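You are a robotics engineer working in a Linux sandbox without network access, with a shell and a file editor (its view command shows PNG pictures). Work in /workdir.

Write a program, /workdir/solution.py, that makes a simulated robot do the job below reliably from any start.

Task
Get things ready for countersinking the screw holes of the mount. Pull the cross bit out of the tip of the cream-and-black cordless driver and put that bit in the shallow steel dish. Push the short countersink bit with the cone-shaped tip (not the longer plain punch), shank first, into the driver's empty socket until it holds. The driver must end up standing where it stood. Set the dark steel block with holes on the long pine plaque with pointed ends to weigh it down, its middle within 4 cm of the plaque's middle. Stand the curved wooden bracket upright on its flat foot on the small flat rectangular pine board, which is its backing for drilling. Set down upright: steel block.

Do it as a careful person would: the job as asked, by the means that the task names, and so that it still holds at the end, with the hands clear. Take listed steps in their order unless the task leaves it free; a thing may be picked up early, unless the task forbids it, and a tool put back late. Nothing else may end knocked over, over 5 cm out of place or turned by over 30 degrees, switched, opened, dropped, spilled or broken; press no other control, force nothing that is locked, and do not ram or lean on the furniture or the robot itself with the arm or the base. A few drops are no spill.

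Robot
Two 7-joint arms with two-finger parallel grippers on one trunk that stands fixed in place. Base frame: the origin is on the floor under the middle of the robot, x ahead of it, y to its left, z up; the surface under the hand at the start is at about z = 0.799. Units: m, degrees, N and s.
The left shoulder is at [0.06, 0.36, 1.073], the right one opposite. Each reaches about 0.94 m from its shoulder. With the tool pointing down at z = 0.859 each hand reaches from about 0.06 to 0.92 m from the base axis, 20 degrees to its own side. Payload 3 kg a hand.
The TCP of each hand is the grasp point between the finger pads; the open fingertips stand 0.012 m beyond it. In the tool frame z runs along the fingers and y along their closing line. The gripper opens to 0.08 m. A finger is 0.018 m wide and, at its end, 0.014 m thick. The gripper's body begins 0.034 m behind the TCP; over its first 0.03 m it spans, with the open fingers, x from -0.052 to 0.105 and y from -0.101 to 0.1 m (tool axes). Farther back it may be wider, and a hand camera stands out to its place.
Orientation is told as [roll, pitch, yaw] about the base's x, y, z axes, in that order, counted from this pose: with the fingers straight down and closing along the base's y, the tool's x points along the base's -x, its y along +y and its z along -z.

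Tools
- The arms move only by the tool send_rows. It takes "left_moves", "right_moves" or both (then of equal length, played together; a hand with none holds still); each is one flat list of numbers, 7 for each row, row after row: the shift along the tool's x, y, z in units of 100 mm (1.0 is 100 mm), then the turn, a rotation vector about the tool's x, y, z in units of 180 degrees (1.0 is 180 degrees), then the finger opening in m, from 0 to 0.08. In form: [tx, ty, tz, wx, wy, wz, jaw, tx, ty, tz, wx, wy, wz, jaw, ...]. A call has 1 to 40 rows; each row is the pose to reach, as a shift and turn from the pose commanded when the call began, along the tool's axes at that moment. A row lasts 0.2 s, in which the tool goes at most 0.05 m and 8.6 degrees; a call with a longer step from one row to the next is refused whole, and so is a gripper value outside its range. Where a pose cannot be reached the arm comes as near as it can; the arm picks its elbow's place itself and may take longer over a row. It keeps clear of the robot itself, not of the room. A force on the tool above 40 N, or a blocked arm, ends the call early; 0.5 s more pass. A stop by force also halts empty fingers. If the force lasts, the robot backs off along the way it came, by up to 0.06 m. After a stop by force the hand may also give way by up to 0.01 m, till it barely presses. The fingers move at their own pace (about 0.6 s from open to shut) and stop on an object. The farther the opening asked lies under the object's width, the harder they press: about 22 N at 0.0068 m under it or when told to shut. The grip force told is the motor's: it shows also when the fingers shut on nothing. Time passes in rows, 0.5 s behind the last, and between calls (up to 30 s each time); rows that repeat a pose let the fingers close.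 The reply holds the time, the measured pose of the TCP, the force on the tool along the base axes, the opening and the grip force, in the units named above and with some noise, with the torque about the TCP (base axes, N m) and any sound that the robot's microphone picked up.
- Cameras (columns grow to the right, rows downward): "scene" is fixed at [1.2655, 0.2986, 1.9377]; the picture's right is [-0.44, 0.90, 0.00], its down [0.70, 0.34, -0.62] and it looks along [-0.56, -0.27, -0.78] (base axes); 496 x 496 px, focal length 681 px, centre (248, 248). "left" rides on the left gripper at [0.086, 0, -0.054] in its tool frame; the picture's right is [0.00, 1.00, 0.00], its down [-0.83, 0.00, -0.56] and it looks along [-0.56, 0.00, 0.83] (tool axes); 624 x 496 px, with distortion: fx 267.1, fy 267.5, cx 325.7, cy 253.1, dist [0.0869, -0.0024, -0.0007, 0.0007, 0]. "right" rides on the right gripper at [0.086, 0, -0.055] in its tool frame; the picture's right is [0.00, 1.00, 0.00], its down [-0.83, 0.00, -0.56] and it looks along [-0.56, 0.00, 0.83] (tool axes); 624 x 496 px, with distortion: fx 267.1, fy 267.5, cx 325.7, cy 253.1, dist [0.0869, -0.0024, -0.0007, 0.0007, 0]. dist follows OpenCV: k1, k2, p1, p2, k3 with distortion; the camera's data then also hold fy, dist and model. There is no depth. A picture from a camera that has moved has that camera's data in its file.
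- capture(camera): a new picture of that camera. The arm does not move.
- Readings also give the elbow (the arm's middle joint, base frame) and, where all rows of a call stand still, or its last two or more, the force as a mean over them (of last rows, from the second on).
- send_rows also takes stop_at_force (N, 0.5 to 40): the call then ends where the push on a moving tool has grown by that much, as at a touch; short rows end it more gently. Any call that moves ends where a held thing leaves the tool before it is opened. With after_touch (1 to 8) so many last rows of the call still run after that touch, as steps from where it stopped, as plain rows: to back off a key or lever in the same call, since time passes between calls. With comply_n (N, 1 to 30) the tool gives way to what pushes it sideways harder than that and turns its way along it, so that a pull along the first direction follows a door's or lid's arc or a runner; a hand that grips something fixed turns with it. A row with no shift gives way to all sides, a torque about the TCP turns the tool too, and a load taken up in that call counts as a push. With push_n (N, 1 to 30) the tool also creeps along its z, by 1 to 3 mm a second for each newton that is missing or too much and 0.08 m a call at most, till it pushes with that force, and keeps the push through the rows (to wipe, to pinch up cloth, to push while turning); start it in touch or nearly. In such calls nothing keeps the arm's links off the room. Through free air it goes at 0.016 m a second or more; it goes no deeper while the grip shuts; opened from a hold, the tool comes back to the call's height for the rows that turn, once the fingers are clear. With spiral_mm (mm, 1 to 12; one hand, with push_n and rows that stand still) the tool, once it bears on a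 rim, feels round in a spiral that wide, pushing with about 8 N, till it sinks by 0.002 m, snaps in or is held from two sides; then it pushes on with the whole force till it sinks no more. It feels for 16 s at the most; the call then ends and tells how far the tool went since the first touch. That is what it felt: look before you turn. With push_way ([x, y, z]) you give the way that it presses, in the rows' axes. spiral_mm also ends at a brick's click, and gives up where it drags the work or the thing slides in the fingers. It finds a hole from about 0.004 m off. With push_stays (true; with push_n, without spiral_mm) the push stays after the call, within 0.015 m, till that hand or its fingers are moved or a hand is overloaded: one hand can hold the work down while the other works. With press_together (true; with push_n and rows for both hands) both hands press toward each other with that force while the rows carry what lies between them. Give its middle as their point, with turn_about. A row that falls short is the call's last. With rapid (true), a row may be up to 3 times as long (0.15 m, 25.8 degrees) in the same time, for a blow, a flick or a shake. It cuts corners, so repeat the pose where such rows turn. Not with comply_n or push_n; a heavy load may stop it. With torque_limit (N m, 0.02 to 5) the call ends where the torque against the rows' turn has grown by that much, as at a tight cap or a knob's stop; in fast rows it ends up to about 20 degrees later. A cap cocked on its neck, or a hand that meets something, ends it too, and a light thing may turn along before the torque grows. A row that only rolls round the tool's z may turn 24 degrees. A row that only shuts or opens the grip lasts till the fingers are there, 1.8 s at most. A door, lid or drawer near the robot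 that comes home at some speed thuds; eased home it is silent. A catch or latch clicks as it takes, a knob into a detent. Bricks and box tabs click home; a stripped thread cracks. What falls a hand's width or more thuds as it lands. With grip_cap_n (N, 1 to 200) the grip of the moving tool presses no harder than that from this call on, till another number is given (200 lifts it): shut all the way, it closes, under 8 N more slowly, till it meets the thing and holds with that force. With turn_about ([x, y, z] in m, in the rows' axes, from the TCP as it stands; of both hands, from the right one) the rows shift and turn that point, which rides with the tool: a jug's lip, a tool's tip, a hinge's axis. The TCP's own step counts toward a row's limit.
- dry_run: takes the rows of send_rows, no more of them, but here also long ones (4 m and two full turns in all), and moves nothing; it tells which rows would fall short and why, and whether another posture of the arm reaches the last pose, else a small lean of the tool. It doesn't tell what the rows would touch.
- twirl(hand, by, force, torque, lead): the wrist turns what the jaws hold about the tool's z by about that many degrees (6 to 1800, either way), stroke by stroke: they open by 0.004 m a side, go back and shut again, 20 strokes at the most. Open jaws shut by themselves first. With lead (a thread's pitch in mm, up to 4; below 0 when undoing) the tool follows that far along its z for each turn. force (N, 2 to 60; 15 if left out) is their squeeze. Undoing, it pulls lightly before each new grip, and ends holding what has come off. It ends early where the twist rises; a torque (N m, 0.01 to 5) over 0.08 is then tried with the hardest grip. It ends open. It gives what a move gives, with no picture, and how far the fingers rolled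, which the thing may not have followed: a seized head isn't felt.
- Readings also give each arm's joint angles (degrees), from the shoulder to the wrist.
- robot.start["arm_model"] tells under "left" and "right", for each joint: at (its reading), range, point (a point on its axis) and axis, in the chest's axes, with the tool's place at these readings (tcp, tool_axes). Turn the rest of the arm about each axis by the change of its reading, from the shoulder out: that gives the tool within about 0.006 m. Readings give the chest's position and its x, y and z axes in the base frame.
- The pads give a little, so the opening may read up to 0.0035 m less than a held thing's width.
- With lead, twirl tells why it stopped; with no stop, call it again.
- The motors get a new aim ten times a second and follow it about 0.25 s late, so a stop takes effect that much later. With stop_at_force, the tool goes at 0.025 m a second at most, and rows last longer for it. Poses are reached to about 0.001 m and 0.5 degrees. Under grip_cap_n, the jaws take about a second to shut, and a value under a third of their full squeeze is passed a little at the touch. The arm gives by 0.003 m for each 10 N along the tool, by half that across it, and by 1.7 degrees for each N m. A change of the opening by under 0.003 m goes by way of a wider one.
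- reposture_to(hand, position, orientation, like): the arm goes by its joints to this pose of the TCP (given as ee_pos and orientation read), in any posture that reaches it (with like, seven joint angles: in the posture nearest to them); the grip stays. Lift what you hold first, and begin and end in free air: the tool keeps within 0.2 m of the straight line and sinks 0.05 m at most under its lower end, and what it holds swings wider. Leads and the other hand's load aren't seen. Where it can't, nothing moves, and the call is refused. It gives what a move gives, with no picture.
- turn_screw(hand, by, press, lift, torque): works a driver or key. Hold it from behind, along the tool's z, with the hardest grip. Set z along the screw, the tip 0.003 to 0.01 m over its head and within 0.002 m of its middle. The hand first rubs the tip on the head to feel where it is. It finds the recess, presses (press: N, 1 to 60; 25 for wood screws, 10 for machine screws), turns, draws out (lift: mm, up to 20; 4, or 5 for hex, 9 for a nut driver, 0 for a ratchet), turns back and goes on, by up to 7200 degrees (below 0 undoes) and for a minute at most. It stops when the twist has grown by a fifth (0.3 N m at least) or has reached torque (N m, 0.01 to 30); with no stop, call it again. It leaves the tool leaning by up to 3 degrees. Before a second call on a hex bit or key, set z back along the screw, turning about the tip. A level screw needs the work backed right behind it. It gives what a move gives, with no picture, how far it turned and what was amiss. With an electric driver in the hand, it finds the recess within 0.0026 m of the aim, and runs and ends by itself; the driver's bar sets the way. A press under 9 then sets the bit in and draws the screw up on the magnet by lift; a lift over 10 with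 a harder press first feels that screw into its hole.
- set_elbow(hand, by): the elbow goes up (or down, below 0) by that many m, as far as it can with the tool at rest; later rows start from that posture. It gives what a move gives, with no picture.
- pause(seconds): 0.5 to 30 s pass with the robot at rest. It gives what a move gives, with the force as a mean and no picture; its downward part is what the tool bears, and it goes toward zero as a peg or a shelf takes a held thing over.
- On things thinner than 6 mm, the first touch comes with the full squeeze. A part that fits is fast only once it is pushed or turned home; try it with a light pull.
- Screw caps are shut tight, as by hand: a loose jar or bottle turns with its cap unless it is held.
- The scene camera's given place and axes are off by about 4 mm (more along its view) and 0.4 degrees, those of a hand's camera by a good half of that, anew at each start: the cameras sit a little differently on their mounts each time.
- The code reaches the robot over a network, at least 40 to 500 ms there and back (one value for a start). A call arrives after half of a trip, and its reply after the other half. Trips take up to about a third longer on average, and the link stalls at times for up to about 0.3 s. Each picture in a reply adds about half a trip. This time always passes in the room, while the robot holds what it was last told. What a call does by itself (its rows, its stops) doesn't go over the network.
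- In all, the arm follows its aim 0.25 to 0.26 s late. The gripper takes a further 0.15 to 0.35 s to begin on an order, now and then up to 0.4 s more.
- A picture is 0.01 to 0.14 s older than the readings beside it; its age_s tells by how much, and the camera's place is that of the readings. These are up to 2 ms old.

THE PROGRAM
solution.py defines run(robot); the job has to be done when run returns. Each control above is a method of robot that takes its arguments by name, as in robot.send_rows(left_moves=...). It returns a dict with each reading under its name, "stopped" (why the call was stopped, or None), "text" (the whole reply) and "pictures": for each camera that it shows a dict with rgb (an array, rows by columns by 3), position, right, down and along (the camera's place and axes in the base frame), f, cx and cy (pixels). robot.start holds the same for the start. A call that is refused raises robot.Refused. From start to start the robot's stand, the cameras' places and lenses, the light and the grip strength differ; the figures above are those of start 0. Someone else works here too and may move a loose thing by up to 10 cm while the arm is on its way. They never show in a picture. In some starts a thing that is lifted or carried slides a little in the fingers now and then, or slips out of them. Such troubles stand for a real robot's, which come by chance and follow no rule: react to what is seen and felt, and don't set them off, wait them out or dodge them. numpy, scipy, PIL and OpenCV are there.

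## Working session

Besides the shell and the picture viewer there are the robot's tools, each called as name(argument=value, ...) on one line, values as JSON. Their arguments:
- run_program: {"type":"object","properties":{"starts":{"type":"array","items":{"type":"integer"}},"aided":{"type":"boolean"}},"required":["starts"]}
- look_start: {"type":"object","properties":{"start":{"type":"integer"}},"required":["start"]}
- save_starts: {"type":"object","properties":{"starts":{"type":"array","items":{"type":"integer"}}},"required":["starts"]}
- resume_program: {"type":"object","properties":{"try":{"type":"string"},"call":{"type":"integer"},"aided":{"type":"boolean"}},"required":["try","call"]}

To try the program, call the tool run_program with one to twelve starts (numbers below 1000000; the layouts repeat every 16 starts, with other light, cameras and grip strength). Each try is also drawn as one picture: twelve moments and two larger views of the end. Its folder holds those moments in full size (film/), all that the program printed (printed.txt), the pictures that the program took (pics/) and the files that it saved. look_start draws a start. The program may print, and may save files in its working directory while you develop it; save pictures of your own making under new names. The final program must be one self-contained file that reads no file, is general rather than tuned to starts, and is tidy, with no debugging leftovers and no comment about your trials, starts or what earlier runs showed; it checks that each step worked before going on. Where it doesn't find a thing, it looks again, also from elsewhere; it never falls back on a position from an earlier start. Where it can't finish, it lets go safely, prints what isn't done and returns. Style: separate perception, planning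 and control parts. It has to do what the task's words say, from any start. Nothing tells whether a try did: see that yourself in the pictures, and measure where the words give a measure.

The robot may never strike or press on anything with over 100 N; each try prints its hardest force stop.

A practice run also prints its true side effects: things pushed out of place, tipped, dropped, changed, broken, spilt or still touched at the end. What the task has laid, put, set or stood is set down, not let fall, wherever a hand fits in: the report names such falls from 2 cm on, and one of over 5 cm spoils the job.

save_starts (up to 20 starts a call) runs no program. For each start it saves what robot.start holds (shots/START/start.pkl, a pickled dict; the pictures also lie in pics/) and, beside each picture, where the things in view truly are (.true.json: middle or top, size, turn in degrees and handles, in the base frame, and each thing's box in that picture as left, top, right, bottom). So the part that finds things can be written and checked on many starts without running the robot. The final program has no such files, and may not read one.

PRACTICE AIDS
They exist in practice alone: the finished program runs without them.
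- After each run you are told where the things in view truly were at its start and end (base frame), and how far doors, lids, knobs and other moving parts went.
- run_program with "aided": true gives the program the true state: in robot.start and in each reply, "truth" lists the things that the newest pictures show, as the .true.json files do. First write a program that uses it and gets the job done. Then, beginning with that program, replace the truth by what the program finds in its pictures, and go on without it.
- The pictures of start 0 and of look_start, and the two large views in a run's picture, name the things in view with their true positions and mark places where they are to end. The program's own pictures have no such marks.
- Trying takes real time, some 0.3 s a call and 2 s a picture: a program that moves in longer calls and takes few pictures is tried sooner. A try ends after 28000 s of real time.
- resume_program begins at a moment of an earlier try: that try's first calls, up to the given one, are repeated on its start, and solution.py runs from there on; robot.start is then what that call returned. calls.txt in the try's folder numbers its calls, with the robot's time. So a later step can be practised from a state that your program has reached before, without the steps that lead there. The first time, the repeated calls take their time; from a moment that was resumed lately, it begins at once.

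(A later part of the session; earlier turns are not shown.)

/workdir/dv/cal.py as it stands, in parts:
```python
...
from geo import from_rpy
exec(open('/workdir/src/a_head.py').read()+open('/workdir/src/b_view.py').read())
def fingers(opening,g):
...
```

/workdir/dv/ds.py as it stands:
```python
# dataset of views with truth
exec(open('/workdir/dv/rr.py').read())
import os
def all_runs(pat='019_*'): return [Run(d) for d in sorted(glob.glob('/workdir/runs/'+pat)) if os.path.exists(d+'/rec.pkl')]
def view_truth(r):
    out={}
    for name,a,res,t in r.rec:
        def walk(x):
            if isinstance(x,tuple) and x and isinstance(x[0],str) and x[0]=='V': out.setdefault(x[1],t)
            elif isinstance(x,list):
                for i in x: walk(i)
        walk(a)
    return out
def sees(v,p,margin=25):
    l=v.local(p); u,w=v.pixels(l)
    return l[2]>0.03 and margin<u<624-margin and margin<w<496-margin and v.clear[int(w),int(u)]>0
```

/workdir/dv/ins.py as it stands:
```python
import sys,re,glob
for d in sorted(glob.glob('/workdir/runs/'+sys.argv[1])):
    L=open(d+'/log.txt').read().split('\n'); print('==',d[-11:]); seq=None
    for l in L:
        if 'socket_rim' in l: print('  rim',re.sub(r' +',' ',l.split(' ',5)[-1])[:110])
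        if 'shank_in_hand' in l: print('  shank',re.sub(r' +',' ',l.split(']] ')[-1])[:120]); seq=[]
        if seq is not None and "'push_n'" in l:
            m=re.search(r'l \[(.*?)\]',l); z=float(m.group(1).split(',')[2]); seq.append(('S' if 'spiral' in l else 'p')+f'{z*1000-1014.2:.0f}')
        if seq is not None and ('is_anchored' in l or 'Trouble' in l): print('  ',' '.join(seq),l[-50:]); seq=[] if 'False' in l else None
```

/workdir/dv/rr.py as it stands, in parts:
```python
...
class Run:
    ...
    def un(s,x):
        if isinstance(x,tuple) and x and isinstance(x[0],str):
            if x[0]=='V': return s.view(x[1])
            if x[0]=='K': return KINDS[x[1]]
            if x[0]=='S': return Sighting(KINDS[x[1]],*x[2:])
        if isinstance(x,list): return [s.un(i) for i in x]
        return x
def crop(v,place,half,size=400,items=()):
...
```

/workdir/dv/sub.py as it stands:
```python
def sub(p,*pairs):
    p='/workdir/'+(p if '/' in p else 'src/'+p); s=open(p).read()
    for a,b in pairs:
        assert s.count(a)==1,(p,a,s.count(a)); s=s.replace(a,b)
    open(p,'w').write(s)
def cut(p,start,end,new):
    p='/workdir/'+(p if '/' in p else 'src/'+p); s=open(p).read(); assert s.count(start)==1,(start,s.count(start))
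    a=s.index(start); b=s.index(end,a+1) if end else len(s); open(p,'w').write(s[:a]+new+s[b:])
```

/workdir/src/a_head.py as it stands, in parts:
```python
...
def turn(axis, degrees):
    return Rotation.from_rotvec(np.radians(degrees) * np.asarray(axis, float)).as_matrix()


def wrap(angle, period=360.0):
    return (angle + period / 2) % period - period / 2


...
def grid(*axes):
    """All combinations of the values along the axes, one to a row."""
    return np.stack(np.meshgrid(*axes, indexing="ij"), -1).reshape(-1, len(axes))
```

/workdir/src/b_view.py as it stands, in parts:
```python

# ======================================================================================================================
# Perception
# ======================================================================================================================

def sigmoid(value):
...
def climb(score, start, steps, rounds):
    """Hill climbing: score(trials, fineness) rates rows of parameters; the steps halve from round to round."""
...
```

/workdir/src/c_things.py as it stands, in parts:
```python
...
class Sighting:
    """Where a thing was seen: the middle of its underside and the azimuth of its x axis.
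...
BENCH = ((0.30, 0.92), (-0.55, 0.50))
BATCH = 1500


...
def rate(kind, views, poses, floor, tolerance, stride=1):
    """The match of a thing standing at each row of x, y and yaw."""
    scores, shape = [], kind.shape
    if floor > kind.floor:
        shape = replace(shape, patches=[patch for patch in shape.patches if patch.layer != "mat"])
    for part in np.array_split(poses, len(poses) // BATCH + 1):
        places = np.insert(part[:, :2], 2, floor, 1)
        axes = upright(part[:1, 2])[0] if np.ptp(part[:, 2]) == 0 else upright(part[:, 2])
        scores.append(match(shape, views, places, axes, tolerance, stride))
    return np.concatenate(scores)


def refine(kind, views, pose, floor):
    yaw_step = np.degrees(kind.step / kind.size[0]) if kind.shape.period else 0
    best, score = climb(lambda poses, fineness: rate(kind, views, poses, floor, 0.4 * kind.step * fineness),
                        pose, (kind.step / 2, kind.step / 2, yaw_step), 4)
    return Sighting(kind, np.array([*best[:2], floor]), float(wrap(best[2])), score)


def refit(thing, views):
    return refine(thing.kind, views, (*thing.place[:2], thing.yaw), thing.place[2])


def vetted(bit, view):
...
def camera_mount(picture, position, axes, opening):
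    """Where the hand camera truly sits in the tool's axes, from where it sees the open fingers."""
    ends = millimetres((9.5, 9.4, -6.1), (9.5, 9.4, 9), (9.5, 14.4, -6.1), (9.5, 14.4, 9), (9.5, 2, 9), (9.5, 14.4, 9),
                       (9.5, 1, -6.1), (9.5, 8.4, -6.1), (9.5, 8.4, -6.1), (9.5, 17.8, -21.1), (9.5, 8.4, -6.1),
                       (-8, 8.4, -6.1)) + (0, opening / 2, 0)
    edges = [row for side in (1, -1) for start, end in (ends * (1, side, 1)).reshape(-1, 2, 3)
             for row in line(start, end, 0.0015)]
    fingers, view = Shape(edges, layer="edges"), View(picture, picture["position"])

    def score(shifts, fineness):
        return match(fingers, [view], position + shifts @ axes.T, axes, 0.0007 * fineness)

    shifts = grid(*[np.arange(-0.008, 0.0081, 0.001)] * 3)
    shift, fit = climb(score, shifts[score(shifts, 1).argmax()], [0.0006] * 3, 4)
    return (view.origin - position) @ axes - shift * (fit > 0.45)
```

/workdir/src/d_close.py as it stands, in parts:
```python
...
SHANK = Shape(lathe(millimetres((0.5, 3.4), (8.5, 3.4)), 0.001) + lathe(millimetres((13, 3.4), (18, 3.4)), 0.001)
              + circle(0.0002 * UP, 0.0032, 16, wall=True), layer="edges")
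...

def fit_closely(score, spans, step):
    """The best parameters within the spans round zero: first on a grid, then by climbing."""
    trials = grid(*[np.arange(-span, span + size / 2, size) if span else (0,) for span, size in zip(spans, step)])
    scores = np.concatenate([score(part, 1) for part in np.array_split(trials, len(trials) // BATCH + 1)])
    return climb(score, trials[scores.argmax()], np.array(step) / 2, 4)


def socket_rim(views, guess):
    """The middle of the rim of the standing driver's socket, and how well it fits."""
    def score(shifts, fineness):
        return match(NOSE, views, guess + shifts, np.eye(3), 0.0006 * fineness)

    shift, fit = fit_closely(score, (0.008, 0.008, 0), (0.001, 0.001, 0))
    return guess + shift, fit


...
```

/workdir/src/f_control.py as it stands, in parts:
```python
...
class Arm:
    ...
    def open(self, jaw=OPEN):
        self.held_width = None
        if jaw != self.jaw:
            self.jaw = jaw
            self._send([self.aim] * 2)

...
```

View /workdir/view/a.png

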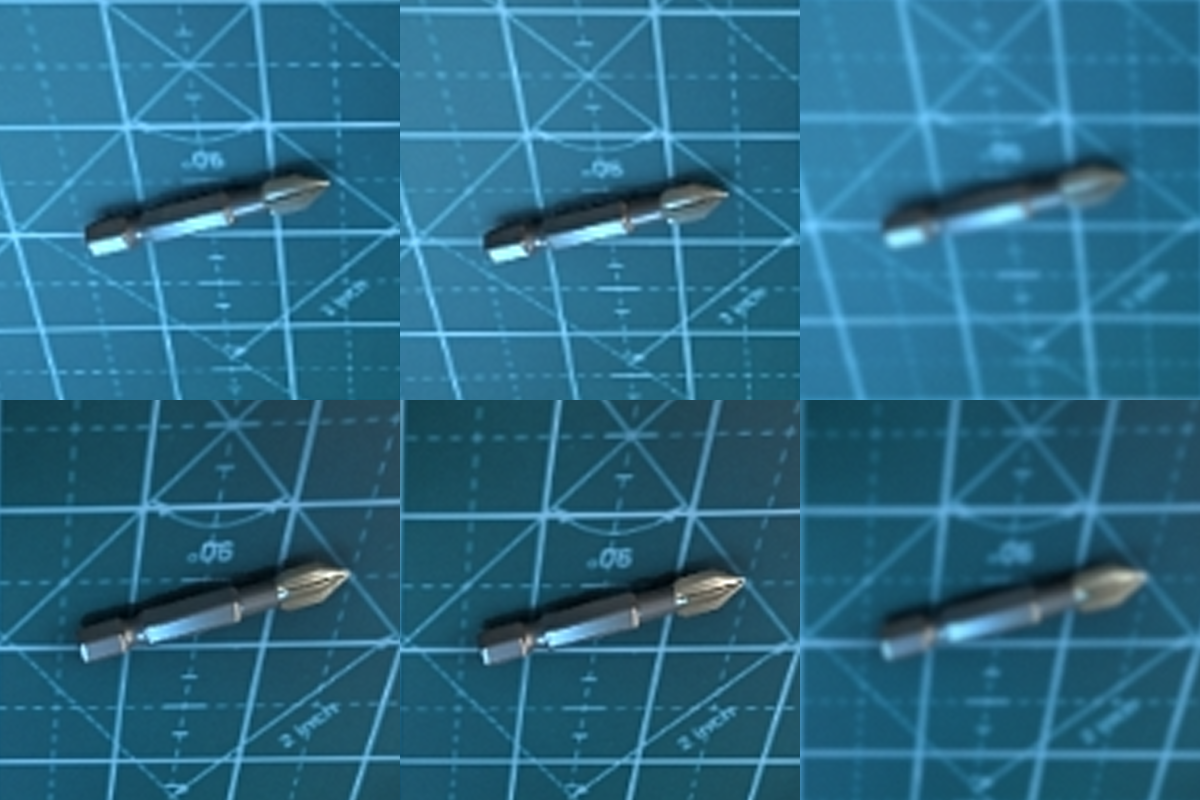

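```bash
cd /workdir && cat dv/ev.py | head -50; (time python3 dv/ev.py '020_*' ) 2>&1 | tail -30
```

```text
# re-run recorded searches with the present code: true score against the best false one.  usage: ev.py PATTERN KINDS [code]
exec(open('/workdir/dv/ds.py').read())
import multiprocessing as mp, collections
cv2.setNumThreads(1)
pat,names=sys.argv[1],sys.argv[2].split(',')
if len(sys.argv)>3: exec(sys.argv[3])
def is_true(s,t):
    e=t.get(NAMES[s.kind])
    if not e or s.distance(np.array(e['centre']))>0.009: return False
    if s.kind is BRACKET: return abs(wrap(s.yaw-e['yaw']))<20
    return True
def job(d):
    r=Run(d); out=[]; seen=collections.Counter()
    for name,a,res,t in r.rec:
        if name not in('sightings','confirm'): continue
        kind=KINDS[a[1][1]]
        if not any(n in kind.name for n in names): continue
        near=a[1][2] if name=='confirm' else a[3] if len(a)>3 else None
        mode='confirm' if name=='confirm' else 'survey' if len(a[2])>2 or (len(a[2])==2 and a[2][0][1][4:]!=a[2][1][1][4:]) else 'station' if near is None else 'close'
        key=(kind.name,mode,a[2][0][1][4:],None if near is None else tuple(np.round(near[:2]/0.03)))
        seen[key]+=1
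        if seen[key]>(3 if mode=='station' else 1): continue
        views=r.un(a[2]); sc=Scene()
        for k in(PLAQUE,BOARD):
            e=t.get(NAMES[k])
            if e: sc.things[k]=Sighting(k,np.r_[e['centre'][:2],MAT_Z],e['yaw'],1)
        F=sc.sightings(replace(kind,least=0.1) if 0 else kind,views,near if mode!='survey' else None)
        e=t.get(NAMES[kind]); vis=e and any(sees(v,np.array(e['centre'])) for v in views) and (near is None or mode=='survey' or np.abs(np.array(e['centre'][:2])-near[:2]).max()<0.12)
        T=[s for s in F if is_true(s,t)]; N=[s for s in F if not e or s.distance(np.array(e['centre']))>0.009 or not is_true(s,t)]
        out.append((kind.name,mode,T[0].score if T else 0 if vis else np.nan,N[0].score if N else 0,d[-11:],a[2][0][1],(np.round(N[0].place,3),round(N[0].yaw)) if N else None, T[0].distance(np.array(e['centre']))*1000 if T else np.nan))
    return out
with mp.Pool(2) as p: R=sum(p.map(job,[r.d for r in all_runs(pat)],1),[])
G=collections.defaultdict(list)
for x in R: G[x[:2]].append(x)
for k,g in sorted(G.items()):
    T=np.array([x[2] for x in g]); T=T[~np.isnan(T)]; N=np.array([x[3] for x in g]); w=min(g,key=lambda x:9 if np.isnan(x[2]) else x[2]); f=max(g,key=lambda x:x[3]); E=np.array([x[7] for x in g]); E=E[~np.isnan(E)]
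    print(f'{k[0][:14]:14} {k[1]:7} n={len(g):2} true',np.round(np.percentile(T,[0,20,50,100]),2) if len(T) else '-',w[4:6],'false',np.round(np.percentile(N,[50,100]),2),f[4:7],'err',np.round(E.max(),1) if len(E) else '')
Traceback (most recent call last):
  File "/workdir/dv/ev.py", line 5, in <module>
    pat,names=sys.argv[1],sys.argv[2].split(',')
                          ~~~~~~~~^^^
IndexError: list index out of range

real	0m0.270s
user	0m0.434s
sys	0m0.032s
```

```bash
cd /workdir && (time python3 dv/ev.py '020_*' plaque,board,block,bracket,dish,driver) 2>&1 | cut -c1-190; cat > /tmp/e2.py <<'EOF'
exec(open('/workdir/dv/sub.py').read())
cut('d_close.py','def fit_closely','def socket_rim','')
open('/workdir/src/b_view.py','a').write('''

def fit_closely(score, spans, steps):
    """The best parameters within the spans round zero: first on a grid, then by climbing."""
    trials = grid(*[np.arange(-span, span + step / 2, step) if span else (0,) for span, step in zip(spans, steps)])
    scores = np.concatenate([score(part, 1) for part in in_batches(trials)])
    return climb(score, trials[scores.argmax()], np.array(steps) / 2, 4)
''')
sub('a_head.py',('''

# ======================================================================================================================
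# Perception''','''

def in_batches(rows):
    return np.array_split(rows, len(rows) // 1500 + 1)


# ======================================================================================================================
# Perception'''))
sub('c_things.py',("np.array_split(poses, len(poses) // BATCH + 1)","in_batches(poses)"),("BATCH = 1500\n",""))
cut('c_things.py','def refine(','def refit','''def refine(kind, views, pose, floor):
    def score(shifts, fineness):
        return rate(kind, views, pose + shifts, floor, 0.3 * kind.step * fineness)

    steps = np.array([kind.step / 3, kind.step / 3, np.degrees(kind.step / kind.size[0]) * bool(kind.shape.period)])
    shift, fit = fit_closely(score, 3 * steps, steps)
    x, y, yaw = pose + shift
    return Sighting(kind, np.array([x, y, floor]), float(wrap(yaw)), fit)


''')
sub('c_things.py',('''    shifts = grid(*[np.arange(-0.008, 0.0081, 0.001)] * 3)
    shift, fit = climb(score, shifts[score(shifts, 1).argmax()], [0.0006] * 3, 4)
''','''    shift, fit = fit_closely(score, [0.008] * 3, [0.001] * 3)
'''))
EOF
python3 /tmp/e2.py; ./build.sh;  (time python3 dv/ev.py '020_*' plaque,board,block,bracket,dish,driver) 2>&1 | cut -c1-190; python3 dv/evmiss.py; python3 dv/evbits.py '0[12][09]_*'
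```

```text
cordless drive close   n=12 true [0.71 0.74 0.75 0.78] ('020_start18', '103_right') false [0.39 0.42] ('020_start28', '103_right', (array([ 0.646, -0.131,  0.802]), 0)) err 2.7
cordless drive confirm n=12 true [0.7  0.71 0.73 0.77] ('020_start18', '107_right') false [0.15 0.41] ('020_start19', '179_right', (array([ 0.703, -0.158,  0.802]), 0)) err 2.0
cordless drive survey  n=12 true [0.65 0.66 0.71 0.76] ('020_start18', '000_left') false [0.   0.29] ('020_start16', '080_left', (array([ 0.659, -0.131,  0.802]), 0)) err 2.9
pine board     close   n= 6 true [0.83 0.87 0.88 0.9 ] ('020_start28', '394_left') false [0.   0.49] ('020_start37', '265_left', (array([0.41 , 0.151, 0.802]), 90)) err 1.1
pine board     survey  n=12 true [0.83 0.86 0.88 0.9 ] ('020_start37', '081_left') false [0.28 0.33] ('020_start19', '000_left', (array([0.428, 0.148, 0.802]), 90)) err 2.3
pine plaque    close   n= 6 true [0.76 0.76 0.77 0.78] ('020_start37', '206_left') false [0.46 0.46] ('020_start19', '277_left', (array([0.586, 0.099, 0.802]), 93)) err 4.2
pine plaque    survey  n=12 true [0.83 0.84 0.85 0.86] ('020_start18', '000_left') false [0.5  0.54] ('020_start28', '081_left', (array([0.538, 0.132, 0.802]), 93)) err 4.1
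steel block    close   n=12 true [0.67 0.67 0.69 0.73] ('020_start28', '343_left') false [0. 0.] ('020_start16', '211_left', None) err 2.2
steel block    confirm n= 6 true [0.48 0.53 0.55 0.6 ] ('020_start19', '292_left') false [0.   0.27] ('020_start28', '351_left', (array([0.595, 0.278, 0.802]), 124)) err 1.4
steel block    survey  n=18 true [0.   0.   0.63 0.69] ('020_start16', '253_left') false [0.31 0.36] ('020_start16', '080_left', (array([ 0.726, -0.497,  0.802]), 86)) err 2.3
steel dish     close   n= 6 true [0.62 0.63 0.65 0.66] ('020_start18', '014_right') false [0. 0.] ('020_start16', '013_right', None) err 0.7
steel dish     survey  n=12 true [0.68 0.71 0.72 0.75] ('020_start37', '081_left') false [0.46 0.49] ('020_start28', '081_left', (array([ 0.607, -0.268,  0.799]), 0)) err 5.8
wooden bracket close   n=12 true [0.47 0.51 0.64 0.8 ] ('020_start28', '434_left') false [0.15 0.34] ('020_start28', '401_left', (array([0.682, 0.267, 0.802]), -168)) err 2.0
wooden bracket confirm n= 6 true [0.53 0.81 0.82 0.84] ('020_start18', '279_left') false [0.44 0.52] ('020_start18', '279_left', (array([0.683, 0.217, 0.802]), -172)) err 4.2
wooden bracket survey  n=12 true [0.49 0.52 0.53 0.62] ('020_start19', '081_left') false [0.37 0.41] ('020_start19', '081_left', (array([0.744, 0.22 , 0.802]), -167)) err 8.2

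real	1m55.059s
user	3m41.561s
sys	0m0.824s
1373 solution.py
cordless drive close   n=12 true [0.71 0.74 0.75 0.78] ('020_start18', '103_right') false [0.39 0.42] ('020_start28', '103_right', (array([ 0.646, -0.131,  0.802]), 0)) err 2.7
cordless drive confirm n=12 true [0.7  0.71 0.73 0.77] ('020_start18', '107_right') false [0.15 0.41] ('020_start19', '179_right', (array([ 0.703, -0.158,  0.802]), 0)) err 2.0
cordless drive survey  n=12 true [0.65 0.66 0.71 0.76] ('020_start18', '000_left') false [0.   0.29] ('020_start16', '080_left', (array([ 0.659, -0.131,  0.802]), 0)) err 2.9
pine board     close   n= 6 true [0.83 0.87 0.88 0.9 ] ('020_start28', '394_left') false [0.   0.49] ('020_start37', '265_left', (array([0.41 , 0.151, 0.802]), 90)) err 1.1
pine board     survey  n=12 true [0.83 0.86 0.88 0.9 ] ('020_start37', '081_left') false [0.28 0.33] ('020_start19', '000_left', (array([0.428, 0.148, 0.802]), 90)) err 2.3
pine plaque    close   n= 6 true [0.76 0.76 0.77 0.78] ('020_start37', '206_left') false [0.46 0.46] ('020_start19', '277_left', (array([0.586, 0.099, 0.802]), 93)) err 4.2
pine plaque    survey  n=12 true [0.83 0.84 0.85 0.86] ('020_start18', '000_left') false [0.5  0.54] ('020_start28', '081_left', (array([0.538, 0.132, 0.802]), 93)) err 4.1
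steel block    close   n=12 true [0.67 0.67 0.69 0.73] ('020_start28', '343_left') false [0. 0.] ('020_start16', '211_left', None) err 2.2
steel block    confirm n= 6 true [0.48 0.53 0.55 0.6 ] ('020_start19', '292_left') false [0.   0.27] ('020_start28', '351_left', (array([0.595, 0.278, 0.802]), 124)) err 1.4
steel block    survey  n=18 true [0.   0.   0.63 0.69] ('020_start16', '253_left') false [0.31 0.36] ('020_start16', '080_left', (array([ 0.726, -0.497,  0.802]), 86)) err 2.3
steel dish     close   n= 6 true [0.62 0.63 0.65 0.66] ('020_start18', '014_right') false [0. 0.] ('020_start16', '013_right', None) err 0.7
steel dish     survey  n=12 true [0.68 0.71 0.72 0.75] ('020_start37', '081_left') false [0.46 0.49] ('020_start28', '081_left', (array([ 0.607, -0.268,  0.799]), 0)) err 5.8
wooden bracket close   n=12 true [0.47 0.51 0.64 0.8 ] ('020_start28', '434_left') false [0.15 0.34] ('020_start28', '401_left', (array([0.682, 0.267, 0.802]), -168)) err 2.0
wooden bracket confirm n= 6 true [0.53 0.81 0.82 0.84] ('020_start18', '279_left') false [0.44 0.52] ('020_start18', '279_left', (array([0.683, 0.217, 0.802]), -172)) err 4.2
wooden bracket survey  n=12 true [0.49 0.52 0.53 0.62] ('020_start19', '081_left') false [0.37 0.41] ('020_start19', '081_left', (array([0.744, 0.22 , 0.802]), -167)) err 8.2

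real	1m57.059s
user	3m42.341s
sys	0m0.647s
129 good pct [0.24 0.27 0.38 0.42 0.47 0.55] miss 0.039 bad max [0.08 0.14 0.24] t 0.3
{('start202', '094_left'): [0.44, 0.3, 0.46], ('start202', '172_left'): [0.4, 0.41, 0.41], ('start707', '094_left'): [0.38, 0.39, 0.37], ('start707', '097_left'): [0.68, 0.42, 0.66], ('_start19', '094_left'): [0.24, 0.24, 0.24], ('_start19', '166_left'): [0.47, 0.39, 0.38], ('_start28', '094_left'): [0.42, 0.42, 0.4]}
cross 8 [0.16 0.2  0.24 0.34 0.34] raw [0.25 0.33 0.43] ('_start12', '172_right') ('9_start7', '076_right')
cs 23 [0.45 0.46 0.66 0.7  0.71] raw [0.45 0.67 0.71] ('_start37', '119_left') ('_start12', '433_left')
csflip 23 [0.04 0.04 0.06 0.1  0.14] raw [0.32 0.47 0.6 ] ('_start28', '236_left') ('_start19', '094_left')
dish empty 24 [0. 0. 0. 0. 0.] raw [0. 0. 0.] ('9_start1', '014_right') ('_start42', '060_right')
dish full 16 [0.5  0.57 0.6  0.61 0.62] raw [0. 0. 0.] ('9_start1', '069_right') ('9_start3', '069_right')
nearbit 32 [0.02 0.03 0.08 0.11 0.12] raw [0.25 0.39 0.58] ('9_start3', '111_right') ('_start12', '343_left')
other 26 [0.03 0.04 0.07 0.28 0.32] raw [0.2  0.3  0.41] ('_start18', '094_left') ('9_start4', '087_right')
punch 4 [0.05 0.06 0.09 0.13 0.14] raw [0.2  0.3  0.45] ('_start12', '172_right') ('_start12', '094_right')
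[(0.45, '_start37', '119_left'), (0.46, '_start16', '118_left'), (0.46, '_start28', '119_left'), (0.47, '_start42', '119_left'), (0.47, '_start18', '119_left')]Traceback (most recent call last):
  File "/tmp/e2.py", line 11, in <module>
    sub('a_head.py',('''
    ~~~^^^^^^^^^^^^^^^^^
    
    
    ...<7 lines>...
    # ======================================================================================================================
    ^^^^^^^^^^^^^^^^^^^^^^^^^^^^^^^^^^^^^^^^^^^^^^^^^^^^^^^^^^^^^^^^^^^^^^^^^^^^^^^^^^^^^^^^^^^^^^^^^^^^^^^^^^^^^^^^^^^^^^^^
    # Perception'''))
    ^^^^^^^^^^^^^^^^^
  File "<string>", line 4, in sub
AssertionError: ('/workdir/src/a_head.py', '\n\n# ======================================================================================================================\n# Perception', 0)
```

```bash
cd /workdir && tail -5 src/a_head.py; head -5 src/b_view.py; cat > /tmp/e2.py <<'EOF'
exec(open('/workdir/dv/sub.py').read())
sub('a_head.py',('''reshape(-1, len(axes))
''','''reshape(-1, len(axes))


def in_batches(rows):
    return np.array_split(rows, len(rows) // 1500 + 1)
'''))
sub('c_things.py',("np.array_split(poses, len(poses) // BATCH + 1)","in_batches(poses)"),("BATCH = 1500\n",""))
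cut('c_things.py','def refine(','def refit','''def refine(kind, views, pose, floor):
    def score(shifts, fineness):
        return rate(kind, views, pose + shifts, floor, 0.3 * kind.step * fineness)

    steps = np.array([kind.step / 3, kind.step / 3, np.degrees(kind.step / kind.size[0]) * bool(kind.shape.period)])
    shift, fit = fit_closely(score, 3 * steps, steps)
    x, y, yaw = pose + shift
    return Sighting(kind, np.array([x, y, floor]), float(wrap(yaw)), fit)


''')
sub('c_things.py',('''    shifts = grid(*[np.arange(-0.008, 0.0081, 0.001)] * 3)
    shift, fit = climb(score, shifts[score(shifts, 1).argmax()], [0.0006] * 3, 4)
''','''    shift, fit = fit_closely(score, [0.008] * 3, [0.001] * 3)
'''))
EOF
python3 /tmp/e2.py && ./build.sh &&  (time python3 dv/ev.py '020_*' plaque,board,block,bracket,dish,driver) 2>&1 | cut -c1-150; python3 dv/evmiss.py; python3 dv/evbits.py '0[12][09]_*'
```

```text
def grid(*axes):
    """All combinations of the values along the axes, one to a row."""
    return np.stack(np.meshgrid(*axes, indexing="ij"), -1).reshape(-1, len(axes))


# ======================================================================================================================
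# Perception
# ======================================================================================================================

1378 solution.py
cordless drive close   n=12 true [0.71 0.74 0.75 0.78] ('020_start18', '103_right') false [0.39 0.42] ('020_start28', '103_right', (array([ 0.646, -0.
cordless drive confirm n=12 true [0.7  0.71 0.73 0.78] ('020_start18', '107_right') false [0.29 0.41] ('020_start19', '179_right', (array([ 0.703, -0.
cordless drive survey  n=12 true [0.65 0.67 0.71 0.76] ('020_start18', '000_left') false [0.   0.29] ('020_start16', '080_left', (array([ 0.659, -0.13
pine board     close   n= 6 true [0.83 0.88 0.89 0.9 ] ('020_start28', '394_left') false [0.45 0.49] ('020_start37', '265_left', (array([0.41 , 0.151,
pine board     survey  n=12 true [0.83 0.86 0.88 0.9 ] ('020_start37', '081_left') false [0.3  0.33] ('020_start19', '081_left', (array([0.46 , 0.148,
pine plaque    close   n= 6 true [0.76 0.76 0.77 0.78] ('020_start42', '206_left') false [0.48 0.51] ('020_start19', '277_left', (array([0.589, 0.038,
pine plaque    survey  n=12 true [0.83 0.84 0.85 0.86] ('020_start18', '000_left') false [0.48 0.51] ('020_start28', '081_left', (array([0.537, 0.154,
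steel block    close   n=12 true [0.67 0.67 0.69 0.74] ('020_start28', '343_left') false [0. 0.] ('020_start16', '211_left', None) err 2.1
steel block    confirm n= 6 true [0.48 0.52 0.55 0.61] ('020_start19', '292_left') false [0.   0.27] ('020_start28', '351_left', (array([0.595, 0.278,
steel block    survey  n=18 true [0.   0.   0.63 0.69] ('020_start16', '253_left') false [0.32 0.36] ('020_start16', '080_left', (array([ 0.726, -0.49
steel dish     close   n= 6 true [0.62 0.63 0.65 0.66] ('020_start18', '014_right') false [0. 0.] ('020_start16', '013_right', None) err 0.6
steel dish     survey  n=12 true [0.68 0.71 0.72 0.75] ('020_start37', '081_left') false [0.46 0.49] ('020_start28', '081_left', (array([ 0.607, -0.26
wooden bracket close   n=12 true [0.47 0.51 0.64 0.8 ] ('020_start28', '434_left') false [0.28 0.35] ('020_start28', '401_left', (array([0.687, 0.268,
wooden bracket confirm n= 6 true [0.81 0.82 0.83 0.84] ('020_start37', '280_left') false [0.44 0.52] ('020_start18', '279_left', (array([0.683, 0.217,
wooden bracket survey  n=12 true [0.49 0.52 0.53 0.62] ('020_start19', '081_left') false [0.37 0.41] ('020_start19', '081_left', (array([0.744, 0.22 ,

real	1m56.234s
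user	3m43.394s
sys	0m0.659s
129 good pct [0.21 0.27 0.37 0.41 0.47 0.54] miss 0.062 bad max [0.08 0.14 0.24] t 0.3
{('start202', '094_left'): [0.3, 0.3, 0.44], ('start202', '172_left'): [0.41, 0.41, 0.45], ('start707', '094_left'): [0.31, 0.37, 0.39], ('start808', '094_left'): [0.41, 0.43, 0.45], ('_start19', '094_left'): [0.21, 0.22, 0.24], ('_start19', '166_left'): [0.39, 0.36, 0.39]}
cross 9 [0.09 0.14 0.24 0.33 0.34] raw [0.25 0.31 0.43] ('_start12', '076_right') ('9_start2', '076_right')
cs 23 [0.45 0.46 0.66 0.7  0.71] raw [0.45 0.66 0.71] ('_start37', '119_left') ('_start12', '433_left')
csflip 23 [0.04 0.04 0.06 0.11 0.14] raw [0.32 0.46 0.6 ] ('_start28', '236_left') ('_start19', '094_left')
dish empty 24 [0. 0. 0. 0. 0.] raw [0. 0. 0.] ('9_start1', '014_right') ('_start42', '060_right')
dish full 16 [0.51 0.57 0.6  0.61 0.62] raw [0. 0. 0.] ('9_start1', '069_right') ('9_start3', '069_right')
nearbit 32 [0.02 0.03 0.07 0.1  0.13] raw [0.25 0.39 0.58] ('9_start3', '076_right') ('9_start2', '076_right')
other 27 [0.02 0.03 0.07 0.25 0.32] raw [0.2  0.28 0.41] ('9_start3', '076_right') ('9_start4', '087_right')
punch 4 [0.05 0.06 0.09 0.12 0.13] raw [0.2  0.3  0.44] ('_start12', '172_right') ('_start12', '094_right')
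[(0.45, '_start37', '119_left'), (0.46, '_start28', '119_left'), (0.46, '_start16', '118_left'), (0.47, '_start42', '119_left'), (0.47, '_start18', '119_left')]
```

```bash
cd /workdir && grep -h "shank_in_hand" runs/021_*/log.txt runs/020_*/log.txt | sed -e 's/  */ /g' -e 's/\[\[.*R\]\]//' | cut -c1-200; cat > /tmp/v.py <<'EOF'
exec(open('/workdir/dv/ds.py').read())
r=Run('021_start808'); ims=[]
for name,a,res,t in r.rec:
    if name=='shank_in_hand':
        views=r.un(a[0]); row=[]
        for v,(p,A) in zip(views,a[1]):
            e=p+A@res[0]; print(v.num,v.origin,e,res)
            row.append(crop(v,e,0.025,400,[(SHANK,e,A@turn((0,1,0),90+res[1]),(255,0,0))]))
        ims.append(np.hstack(row))
cv2.imwrite('/workdir/view/a.png',np.vstack(ims)[...,::-1])
EOF
python3 /tmp/v.py
```

```text
[139 252.0] shank_in_hand [V133_right, V136_right, V139_right]  [-0.0306 0. 0.0088] -> [[-0.028 -0.0004 0.0092], -2.75, 0.5017] (0.3s)
[217 357.0] shank_in_hand [V211_right, V214_right, V217_right]  [-0.0307 0. 0.0088] -> [[-0.027 0.0003 0.0086], -2.5, 0.4571] (0.3s)
[139 236.9] shank_in_hand [V133_right, V136_right, V139_right]  [-0.0295 0. 0.0088] -> [[-0.0272 0.0001 0.0086], -5.25, 0.4939] (0.4s)
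[139 232.6] shank_in_hand [V133_right, V136_right, V139_right]  [-0.0302 0. 0.0088] -> [[-0.028 0.0004 0.0086], -2.25, 0.4795] (0.3s)
[139 249.0] shank_in_hand [V133_right, V136_right, V139_right]  [-0.03 0. 0.0088] -> [[-0.0265 0.0004 0.0091], -3.25, 0.4774] (0.3s)
[231 353.1] shank_in_hand [V225_right, V228_right, V231_right]  [-0.0305 0. 0.0088] -> [[-0.0273 -0.0003 0.0092], -2.5, 0.495] (0.3s)
[139 228.7] shank_in_hand [V133_right, V136_right, V139_right]  [-0.0296 0. 0.0088] -> [[-0.0267 0.0009 0.0139], 0.25, 0.1993] (0.3s)
[216 341.7] shank_in_hand [V210_right, V213_right, V216_right]  [-0.0302 0. 0.0088] -> [[-0.0266 0.0004 0.0095], -0.75, 0.4541] (0.2s)
[138 262.5] shank_in_hand [V132_right, V135_right, V138_right]  [-0.0299 0. 0.0088] -> [[-0.0279 0.001 0.0086], -2.5, 0.5383] (0.3s)
[139 223.4] shank_in_hand [V133_right, V136_right, V139_right]  [-0.0298 0. 0.0088] -> [[-0.0279 0.0003 0.0094], -5.25, 0.4358] (0.3s)
[211 379.7] shank_in_hand [V205_right, V208_right, V211_right]  [-0.0304 0. 0.0088] -> [[-0.0274 0.0003 0.0091], -4.25, 0.5067] (0.2s)
[139 265.5] shank_in_hand [V133_right, V136_right, V139_right]  [-0.0296 0. 0.0088] -> [[-0.0261 -0.0001 0.0091], -2, 0.5041] (0.2s)
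[256 516.6] shank_in_hand [V250_right, V253_right, V256_right]  [-0.0303 0. 0.0088] -> [[-0.026 0.0004 0.0086], -2.75, 0.5046] (0.3s)
[139 252.8] shank_in_hand [V133_right, V136_right, V139_right]  [-0.0305 0. 0.0088] -> [[-0.0285 0.0004 0.009 ], -2, 0.5415] (0.3s)
[139 224.1] shank_in_hand [V133_right, V136_right, V139_right]  [-0.0299 0. 0.0088] -> [[-0.026 0.0005 0.0099], -0.75, 0.3938] (0.3s)
133_right [ 0.631  -0.2211  1.0316] [ 0.6319 -0.1682  1.0305] [array([-0.0267,  0.0009,  0.0139]), np.float64(0.25), 0.19927867188004256]
136_right [ 0.631  -0.2211  1.0316] [ 0.665  -0.1807  1.0298] [array([-0.0267,  0.0009,  0.0139]), np.float64(0.25), 0.19927867188004256]
139_right [ 0.631  -0.221   1.0316] [ 0.6475 -0.174   1.0295] [array([-0.0267,  0.0009,  0.0139]), np.float64(0.25), 0.19927867188004256]
210_right [ 0.6305 -0.2214  1.0329] [ 0.6309 -0.1657  1.0313] [array([-0.0266,  0.0004,  0.0095]), np.float64(-0.75), 0.4541069190665221]
213_right [ 0.6305 -0.2213  1.0329] [ 0.665  -0.1771  1.0308] [array([-0.0266,  0.0004,  0.0095]), np.float64(-0.75), 0.4541069190665221]
216_right [ 0.6304 -0.2214  1.0329] [ 0.6489 -0.1713  1.0304] [array([-0.0266,  0.0004,  0.0095]), np.float64(-0.75), 0.4541069190665221]
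```

View /workdir/view/a.png

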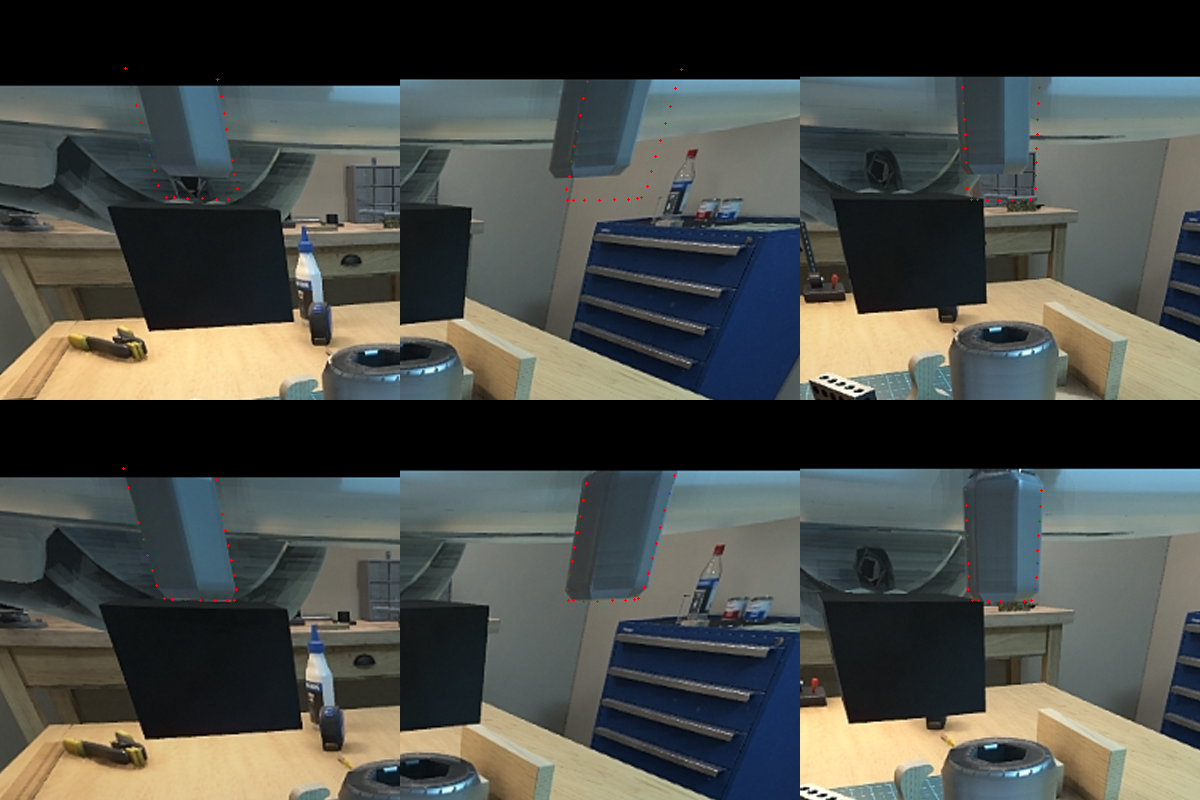

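```bash
cd /workdir && python3 dv/ins.py '02[01]_*' | cut -c1-220; grep -H "^Trouble" runs/021_*/log.txt runs/020_*/log.txt | cut -c6-220
```

```text
== 020_start16
  rim [V041_right] [ 0.7003 -0.1695 1.0142] -> [[ 0.6999 -0.1702 1.0142], 0.3578] (0.0s)
  rim [V113_right] [ 0.7 -0.1702 1.0142] -> [[ 0.7003 -0.1687 1.0142], 0.5028] (0.1s)
  shank [-0.0299 0. 0.0088] -> [[-0.0279 0.001 0.0086], -2.5, 0.5383] (0.3s)
   p28 p28 p28 p28 p28 p28 p28 S10 p10 [176 334.2]   is_anchored left 3 -> True (13.9s)
== 020_start18
  rim [V042_right] [ 0.6503 -0.17 1.0142] -> [[ 0.6513 -0.1699 1.0142], 0.3312] (0.0s)
  rim [V114_right] [ 0.6498 -0.1705 1.0142] -> [[ 0.6498 -0.1687 1.0142], 0.4237] (0.1s)
  shank [-0.0298 0. 0.0088] -> [[-0.0279 0.0003 0.0094], -5.25, 0.4358] (0.3s)
   p29 p29 p29 p29 p24 p29 p28 S10 p10 [177 283.1]   is_anchored left 3 -> True (8.4s)
== 020_start19
  rim [V042_right] [ 0.7 -0.169 1.0142] -> [[ 0.6999 -0.1709 1.0142], 0.402] (0.0s)
  rim [V186_right] [ 0.6993 -0.1712 1.0142] -> [[ 0.6999 -0.1682 1.0142], 0.4696] (0.0s)
  shank [-0.0304 0. 0.0088] -> [[-0.0274 0.0003 0.0091], -4.25, 0.5067] (0.2s)
   p28 p28 p28 p28 p28 p28 p28 S10 p10 [249 447.4]   is_anchored left 3 -> True (12.0s)
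== 020_start28
  rim [V042_right] [ 0.65 -0.1185 1.0142] -> [[ 0.6504 -0.1202 1.0142], 0.3446] (0.0s)
  rim [V114_right] [ 0.6495 -0.1212 1.0142] -> [[ 0.6506 -0.1186 1.0142], 0.452] (0.0s)
  shank [-0.0296 0. 0.0088] -> [[-0.0261 -0.0001 0.0091], -2, 0.5041] (0.2s)
   p27 p27 p27 p27 p27 p27 p27 S26 S25 S25 t: the countersink bit did not go into the socket.
  rim [V231_right] [ 0.649 -0.1225 1.0142] -> [[ 0.6504 -0.1194 1.0142], 0.4882] (0.0s)
  shank [-0.0303 0. 0.0088] -> [[-0.026 0.0004 0.0086], -2.75, 0.5046] (0.3s)
   p27 p27 p27 p27 p27 p26 p27 S9 p8 [297 589.5]   is_anchored left 3 -> False (17.7s)
   p19 [307 605.1]   is_anchored left 3 -> True (9.9s)
== 020_start37
  rim [V042_right] [ 0.649 -0.1692 1.0142] -> [[ 0.649 -0.1704 1.0142], 0.3841] (0.0s)
  rim [V114_right] [ 0.6498 -0.1702 1.0142] -> [[ 0.65 -0.1701 1.0142], 0.5094] (0.1s)
  shank [-0.0305 0. 0.0088] -> [[-0.0285 0.0004 0.009 ], -2, 0.5415] (0.3s)
   p29 p29 p29 p29 p29 p29 p29 S11 p10 [177 321.5]   is_anchored left 3 -> True (13.6s)
== 020_start42
  rim [V042_right] [ 0.6498 -0.1197 1.0142] -> [[ 0.6496 -0.1204 1.0142], 0.3298] (0.0s)
  rim [V114_right] [ 0.6498 -0.122 1.0142] -> [[ 0.6511 -0.1191 1.0142], 0.4027] (0.1s)
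  shank [-0.0299 0. 0.0088] -> [[-0.026 0.0005 0.0099], -0.75, 0.3938] (0.3s)
   p27 p27 p27 p27 p27 p27 p27 S9 p9 [177 283.2]   is_anchored left 3 -> True (9.6s)
== 21_start101
  rim [V042_right] [ 0.6495 -0.17 1.0142] -> [[ 0.6499 -0.1706 1.0142], 0.3087] (0.0s)
  rim [V114_right] [ 0.6495 -0.17 1.0142] -> [[ 0.6507 -0.1696 1.0142], 0.5111] (0.1s)
  shank [-0.0306 0. 0.0088] -> [[-0.028 -0.0004 0.0092], -2.75, 0.5017] (0.3s)
   S10 p10 [149 273.2]   is_anchored left 3 -> True (8.6s)
== 21_start202
  rim [V042_right] [ 0.65 -0.12 1.0142] -> [[ 0.6493 -0.1214 1.0142], 0.3165] (0.0s)
  rim [V192_right] [ 0.6493 -0.1222 1.0142] -> [[ 0.6508 -0.1199 1.0142], 0.4599] (0.1s)
  shank [-0.0307 0. 0.0088] -> [[-0.027 0.0003 0.0086], -2.5, 0.4571] (0.3s)
   S10 p10 [230 388.9]   is_anchored left 3 -> False (9.0s)
   p18 [240 402.4]   is_anchored left 3 -> True (8.0s)
== 21_start303
  rim [V042_right] [ 0.651 -0.169 1.0142] -> [[ 0.6522 -0.1684 1.0142], 0.2878] (0.0s)
  rim [V114_right] [ 0.6503 -0.1712 1.0142] -> [[ 0.6513 -0.1702 1.0142], 0.432] (0.0s)
  shank [-0.0295 0. 0.0088] -> [[-0.0272 0.0001 0.0086], -5.25, 0.4939] (0.4s)
   S10 p10 [149 254.2]   is_anchored left 3 -> True (9.6s)
== 21_start404
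== 21_start505
  rim [V042_right] [ 0.6998 -0.1697 1.0142] -> [[ 0.6993 -0.1709 1.0142], 0.3467] (0.0s)
  rim [V114_right] [ 0.7003 -0.172 1.0142] -> [[ 0.7008 -0.1699 1.0142], 0.5198] (0.1s)
  shank [-0.0302 0. 0.0088] -> [[-0.028 0.0004 0.0086], -2.25, 0.4795] (0.3s)
   S28 S11 p11 [153 273.6]   is_anchored left 3 -> True (7.9s)
== 21_start606
  rim [V042_right] [ 0.6495 -0.1695 1.0142] -> [[ 0.6501 -0.1722 1.0142], 0.3265] (0.0s)
  rim [V114_right] [ 0.6498 -0.1722 1.0142] -> [[ 0.6496 -0.1704 1.0142], 0.5155] (0.1s)
  shank [-0.03 0. 0.0088] -> [[-0.0265 0.0004 0.0091], -3.25, 0.4774] (0.3s)
   S25 S24 S9 p8 [162 322.8]   is_anchored left 3 -> False (13.6s)
   p17 [172 336.1]   is_anchored left 3 -> True (7.3s)
== 21_start707
  rim [V042_right] [ 0.6998 -0.1705 1.0142] -> [[ 0.6983 -0.1719 1.0142], 0.4452] (0.0s)
  rim [V206_right] [ 0.6993 -0.1722 1.0142] -> [[ 0.7004 -0.1706 1.0142], 0.5459] (0.0s)
  shank [-0.0305 0. 0.0088] -> [[-0.0273 -0.0003 0.0092], -2.5, 0.495] (0.3s)
   S10 p10 [241 377.9]   is_anchored left 3 -> True (6.6s)
== 21_start808
  rim [V042_right] [ 0.65 -0.1685 1.0142] -> [[ 0.6482 -0.1716 1.0142], 0.2859] (0.0s)
  rim [V114_right] [ 0.6493 -0.1707 1.0142] -> [[ 0.6493 -0.1692 1.0142], 0.5363] (0.0s)
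  shank [-0.0296 0. 0.0088] -> [[-0.0267 0.0009 0.0139], 0.25, 0.1993] (0.3s)
    et: the countersink bit does not show in the hand.
  rim [V191_right] [ 0.649 -0.171 1.0142] -> [[ 0.6492 -0.1702 1.0142], 0.4982] (0.1s)
  shank [-0.0302 0. 0.0088] -> [[-0.0266 0.0004 0.0095], -0.75, 0.4541] (0.2s)
   S9 p9 [226 360.6]   is_anchored left 3 -> True (6.9s)
021_start101/log.txt:Trouble while trying to set the steel block on the plaque: the right hand did not get where it should (it fell short).
021_start202/log.txt:Trouble while trying to push the countersink bit into the socket: the countersink bit is nowhere to be seen.
021_start707/log.txt:Trouble while trying to push the countersink bit into the socket: the countersink bit is nowhere to be seen.
021_start808/log.txt:Trouble while trying to push the countersink bit into the socket: the countersink bit does not show in the hand.
020_start19/log.txt:Trouble while trying to push the countersink bit into the socket: the countersink bit is nowhere to be seen.
020_start28/log.txt:Trouble while trying to push the countersink bit into the socket: the countersink bit did not go into the socket.
```

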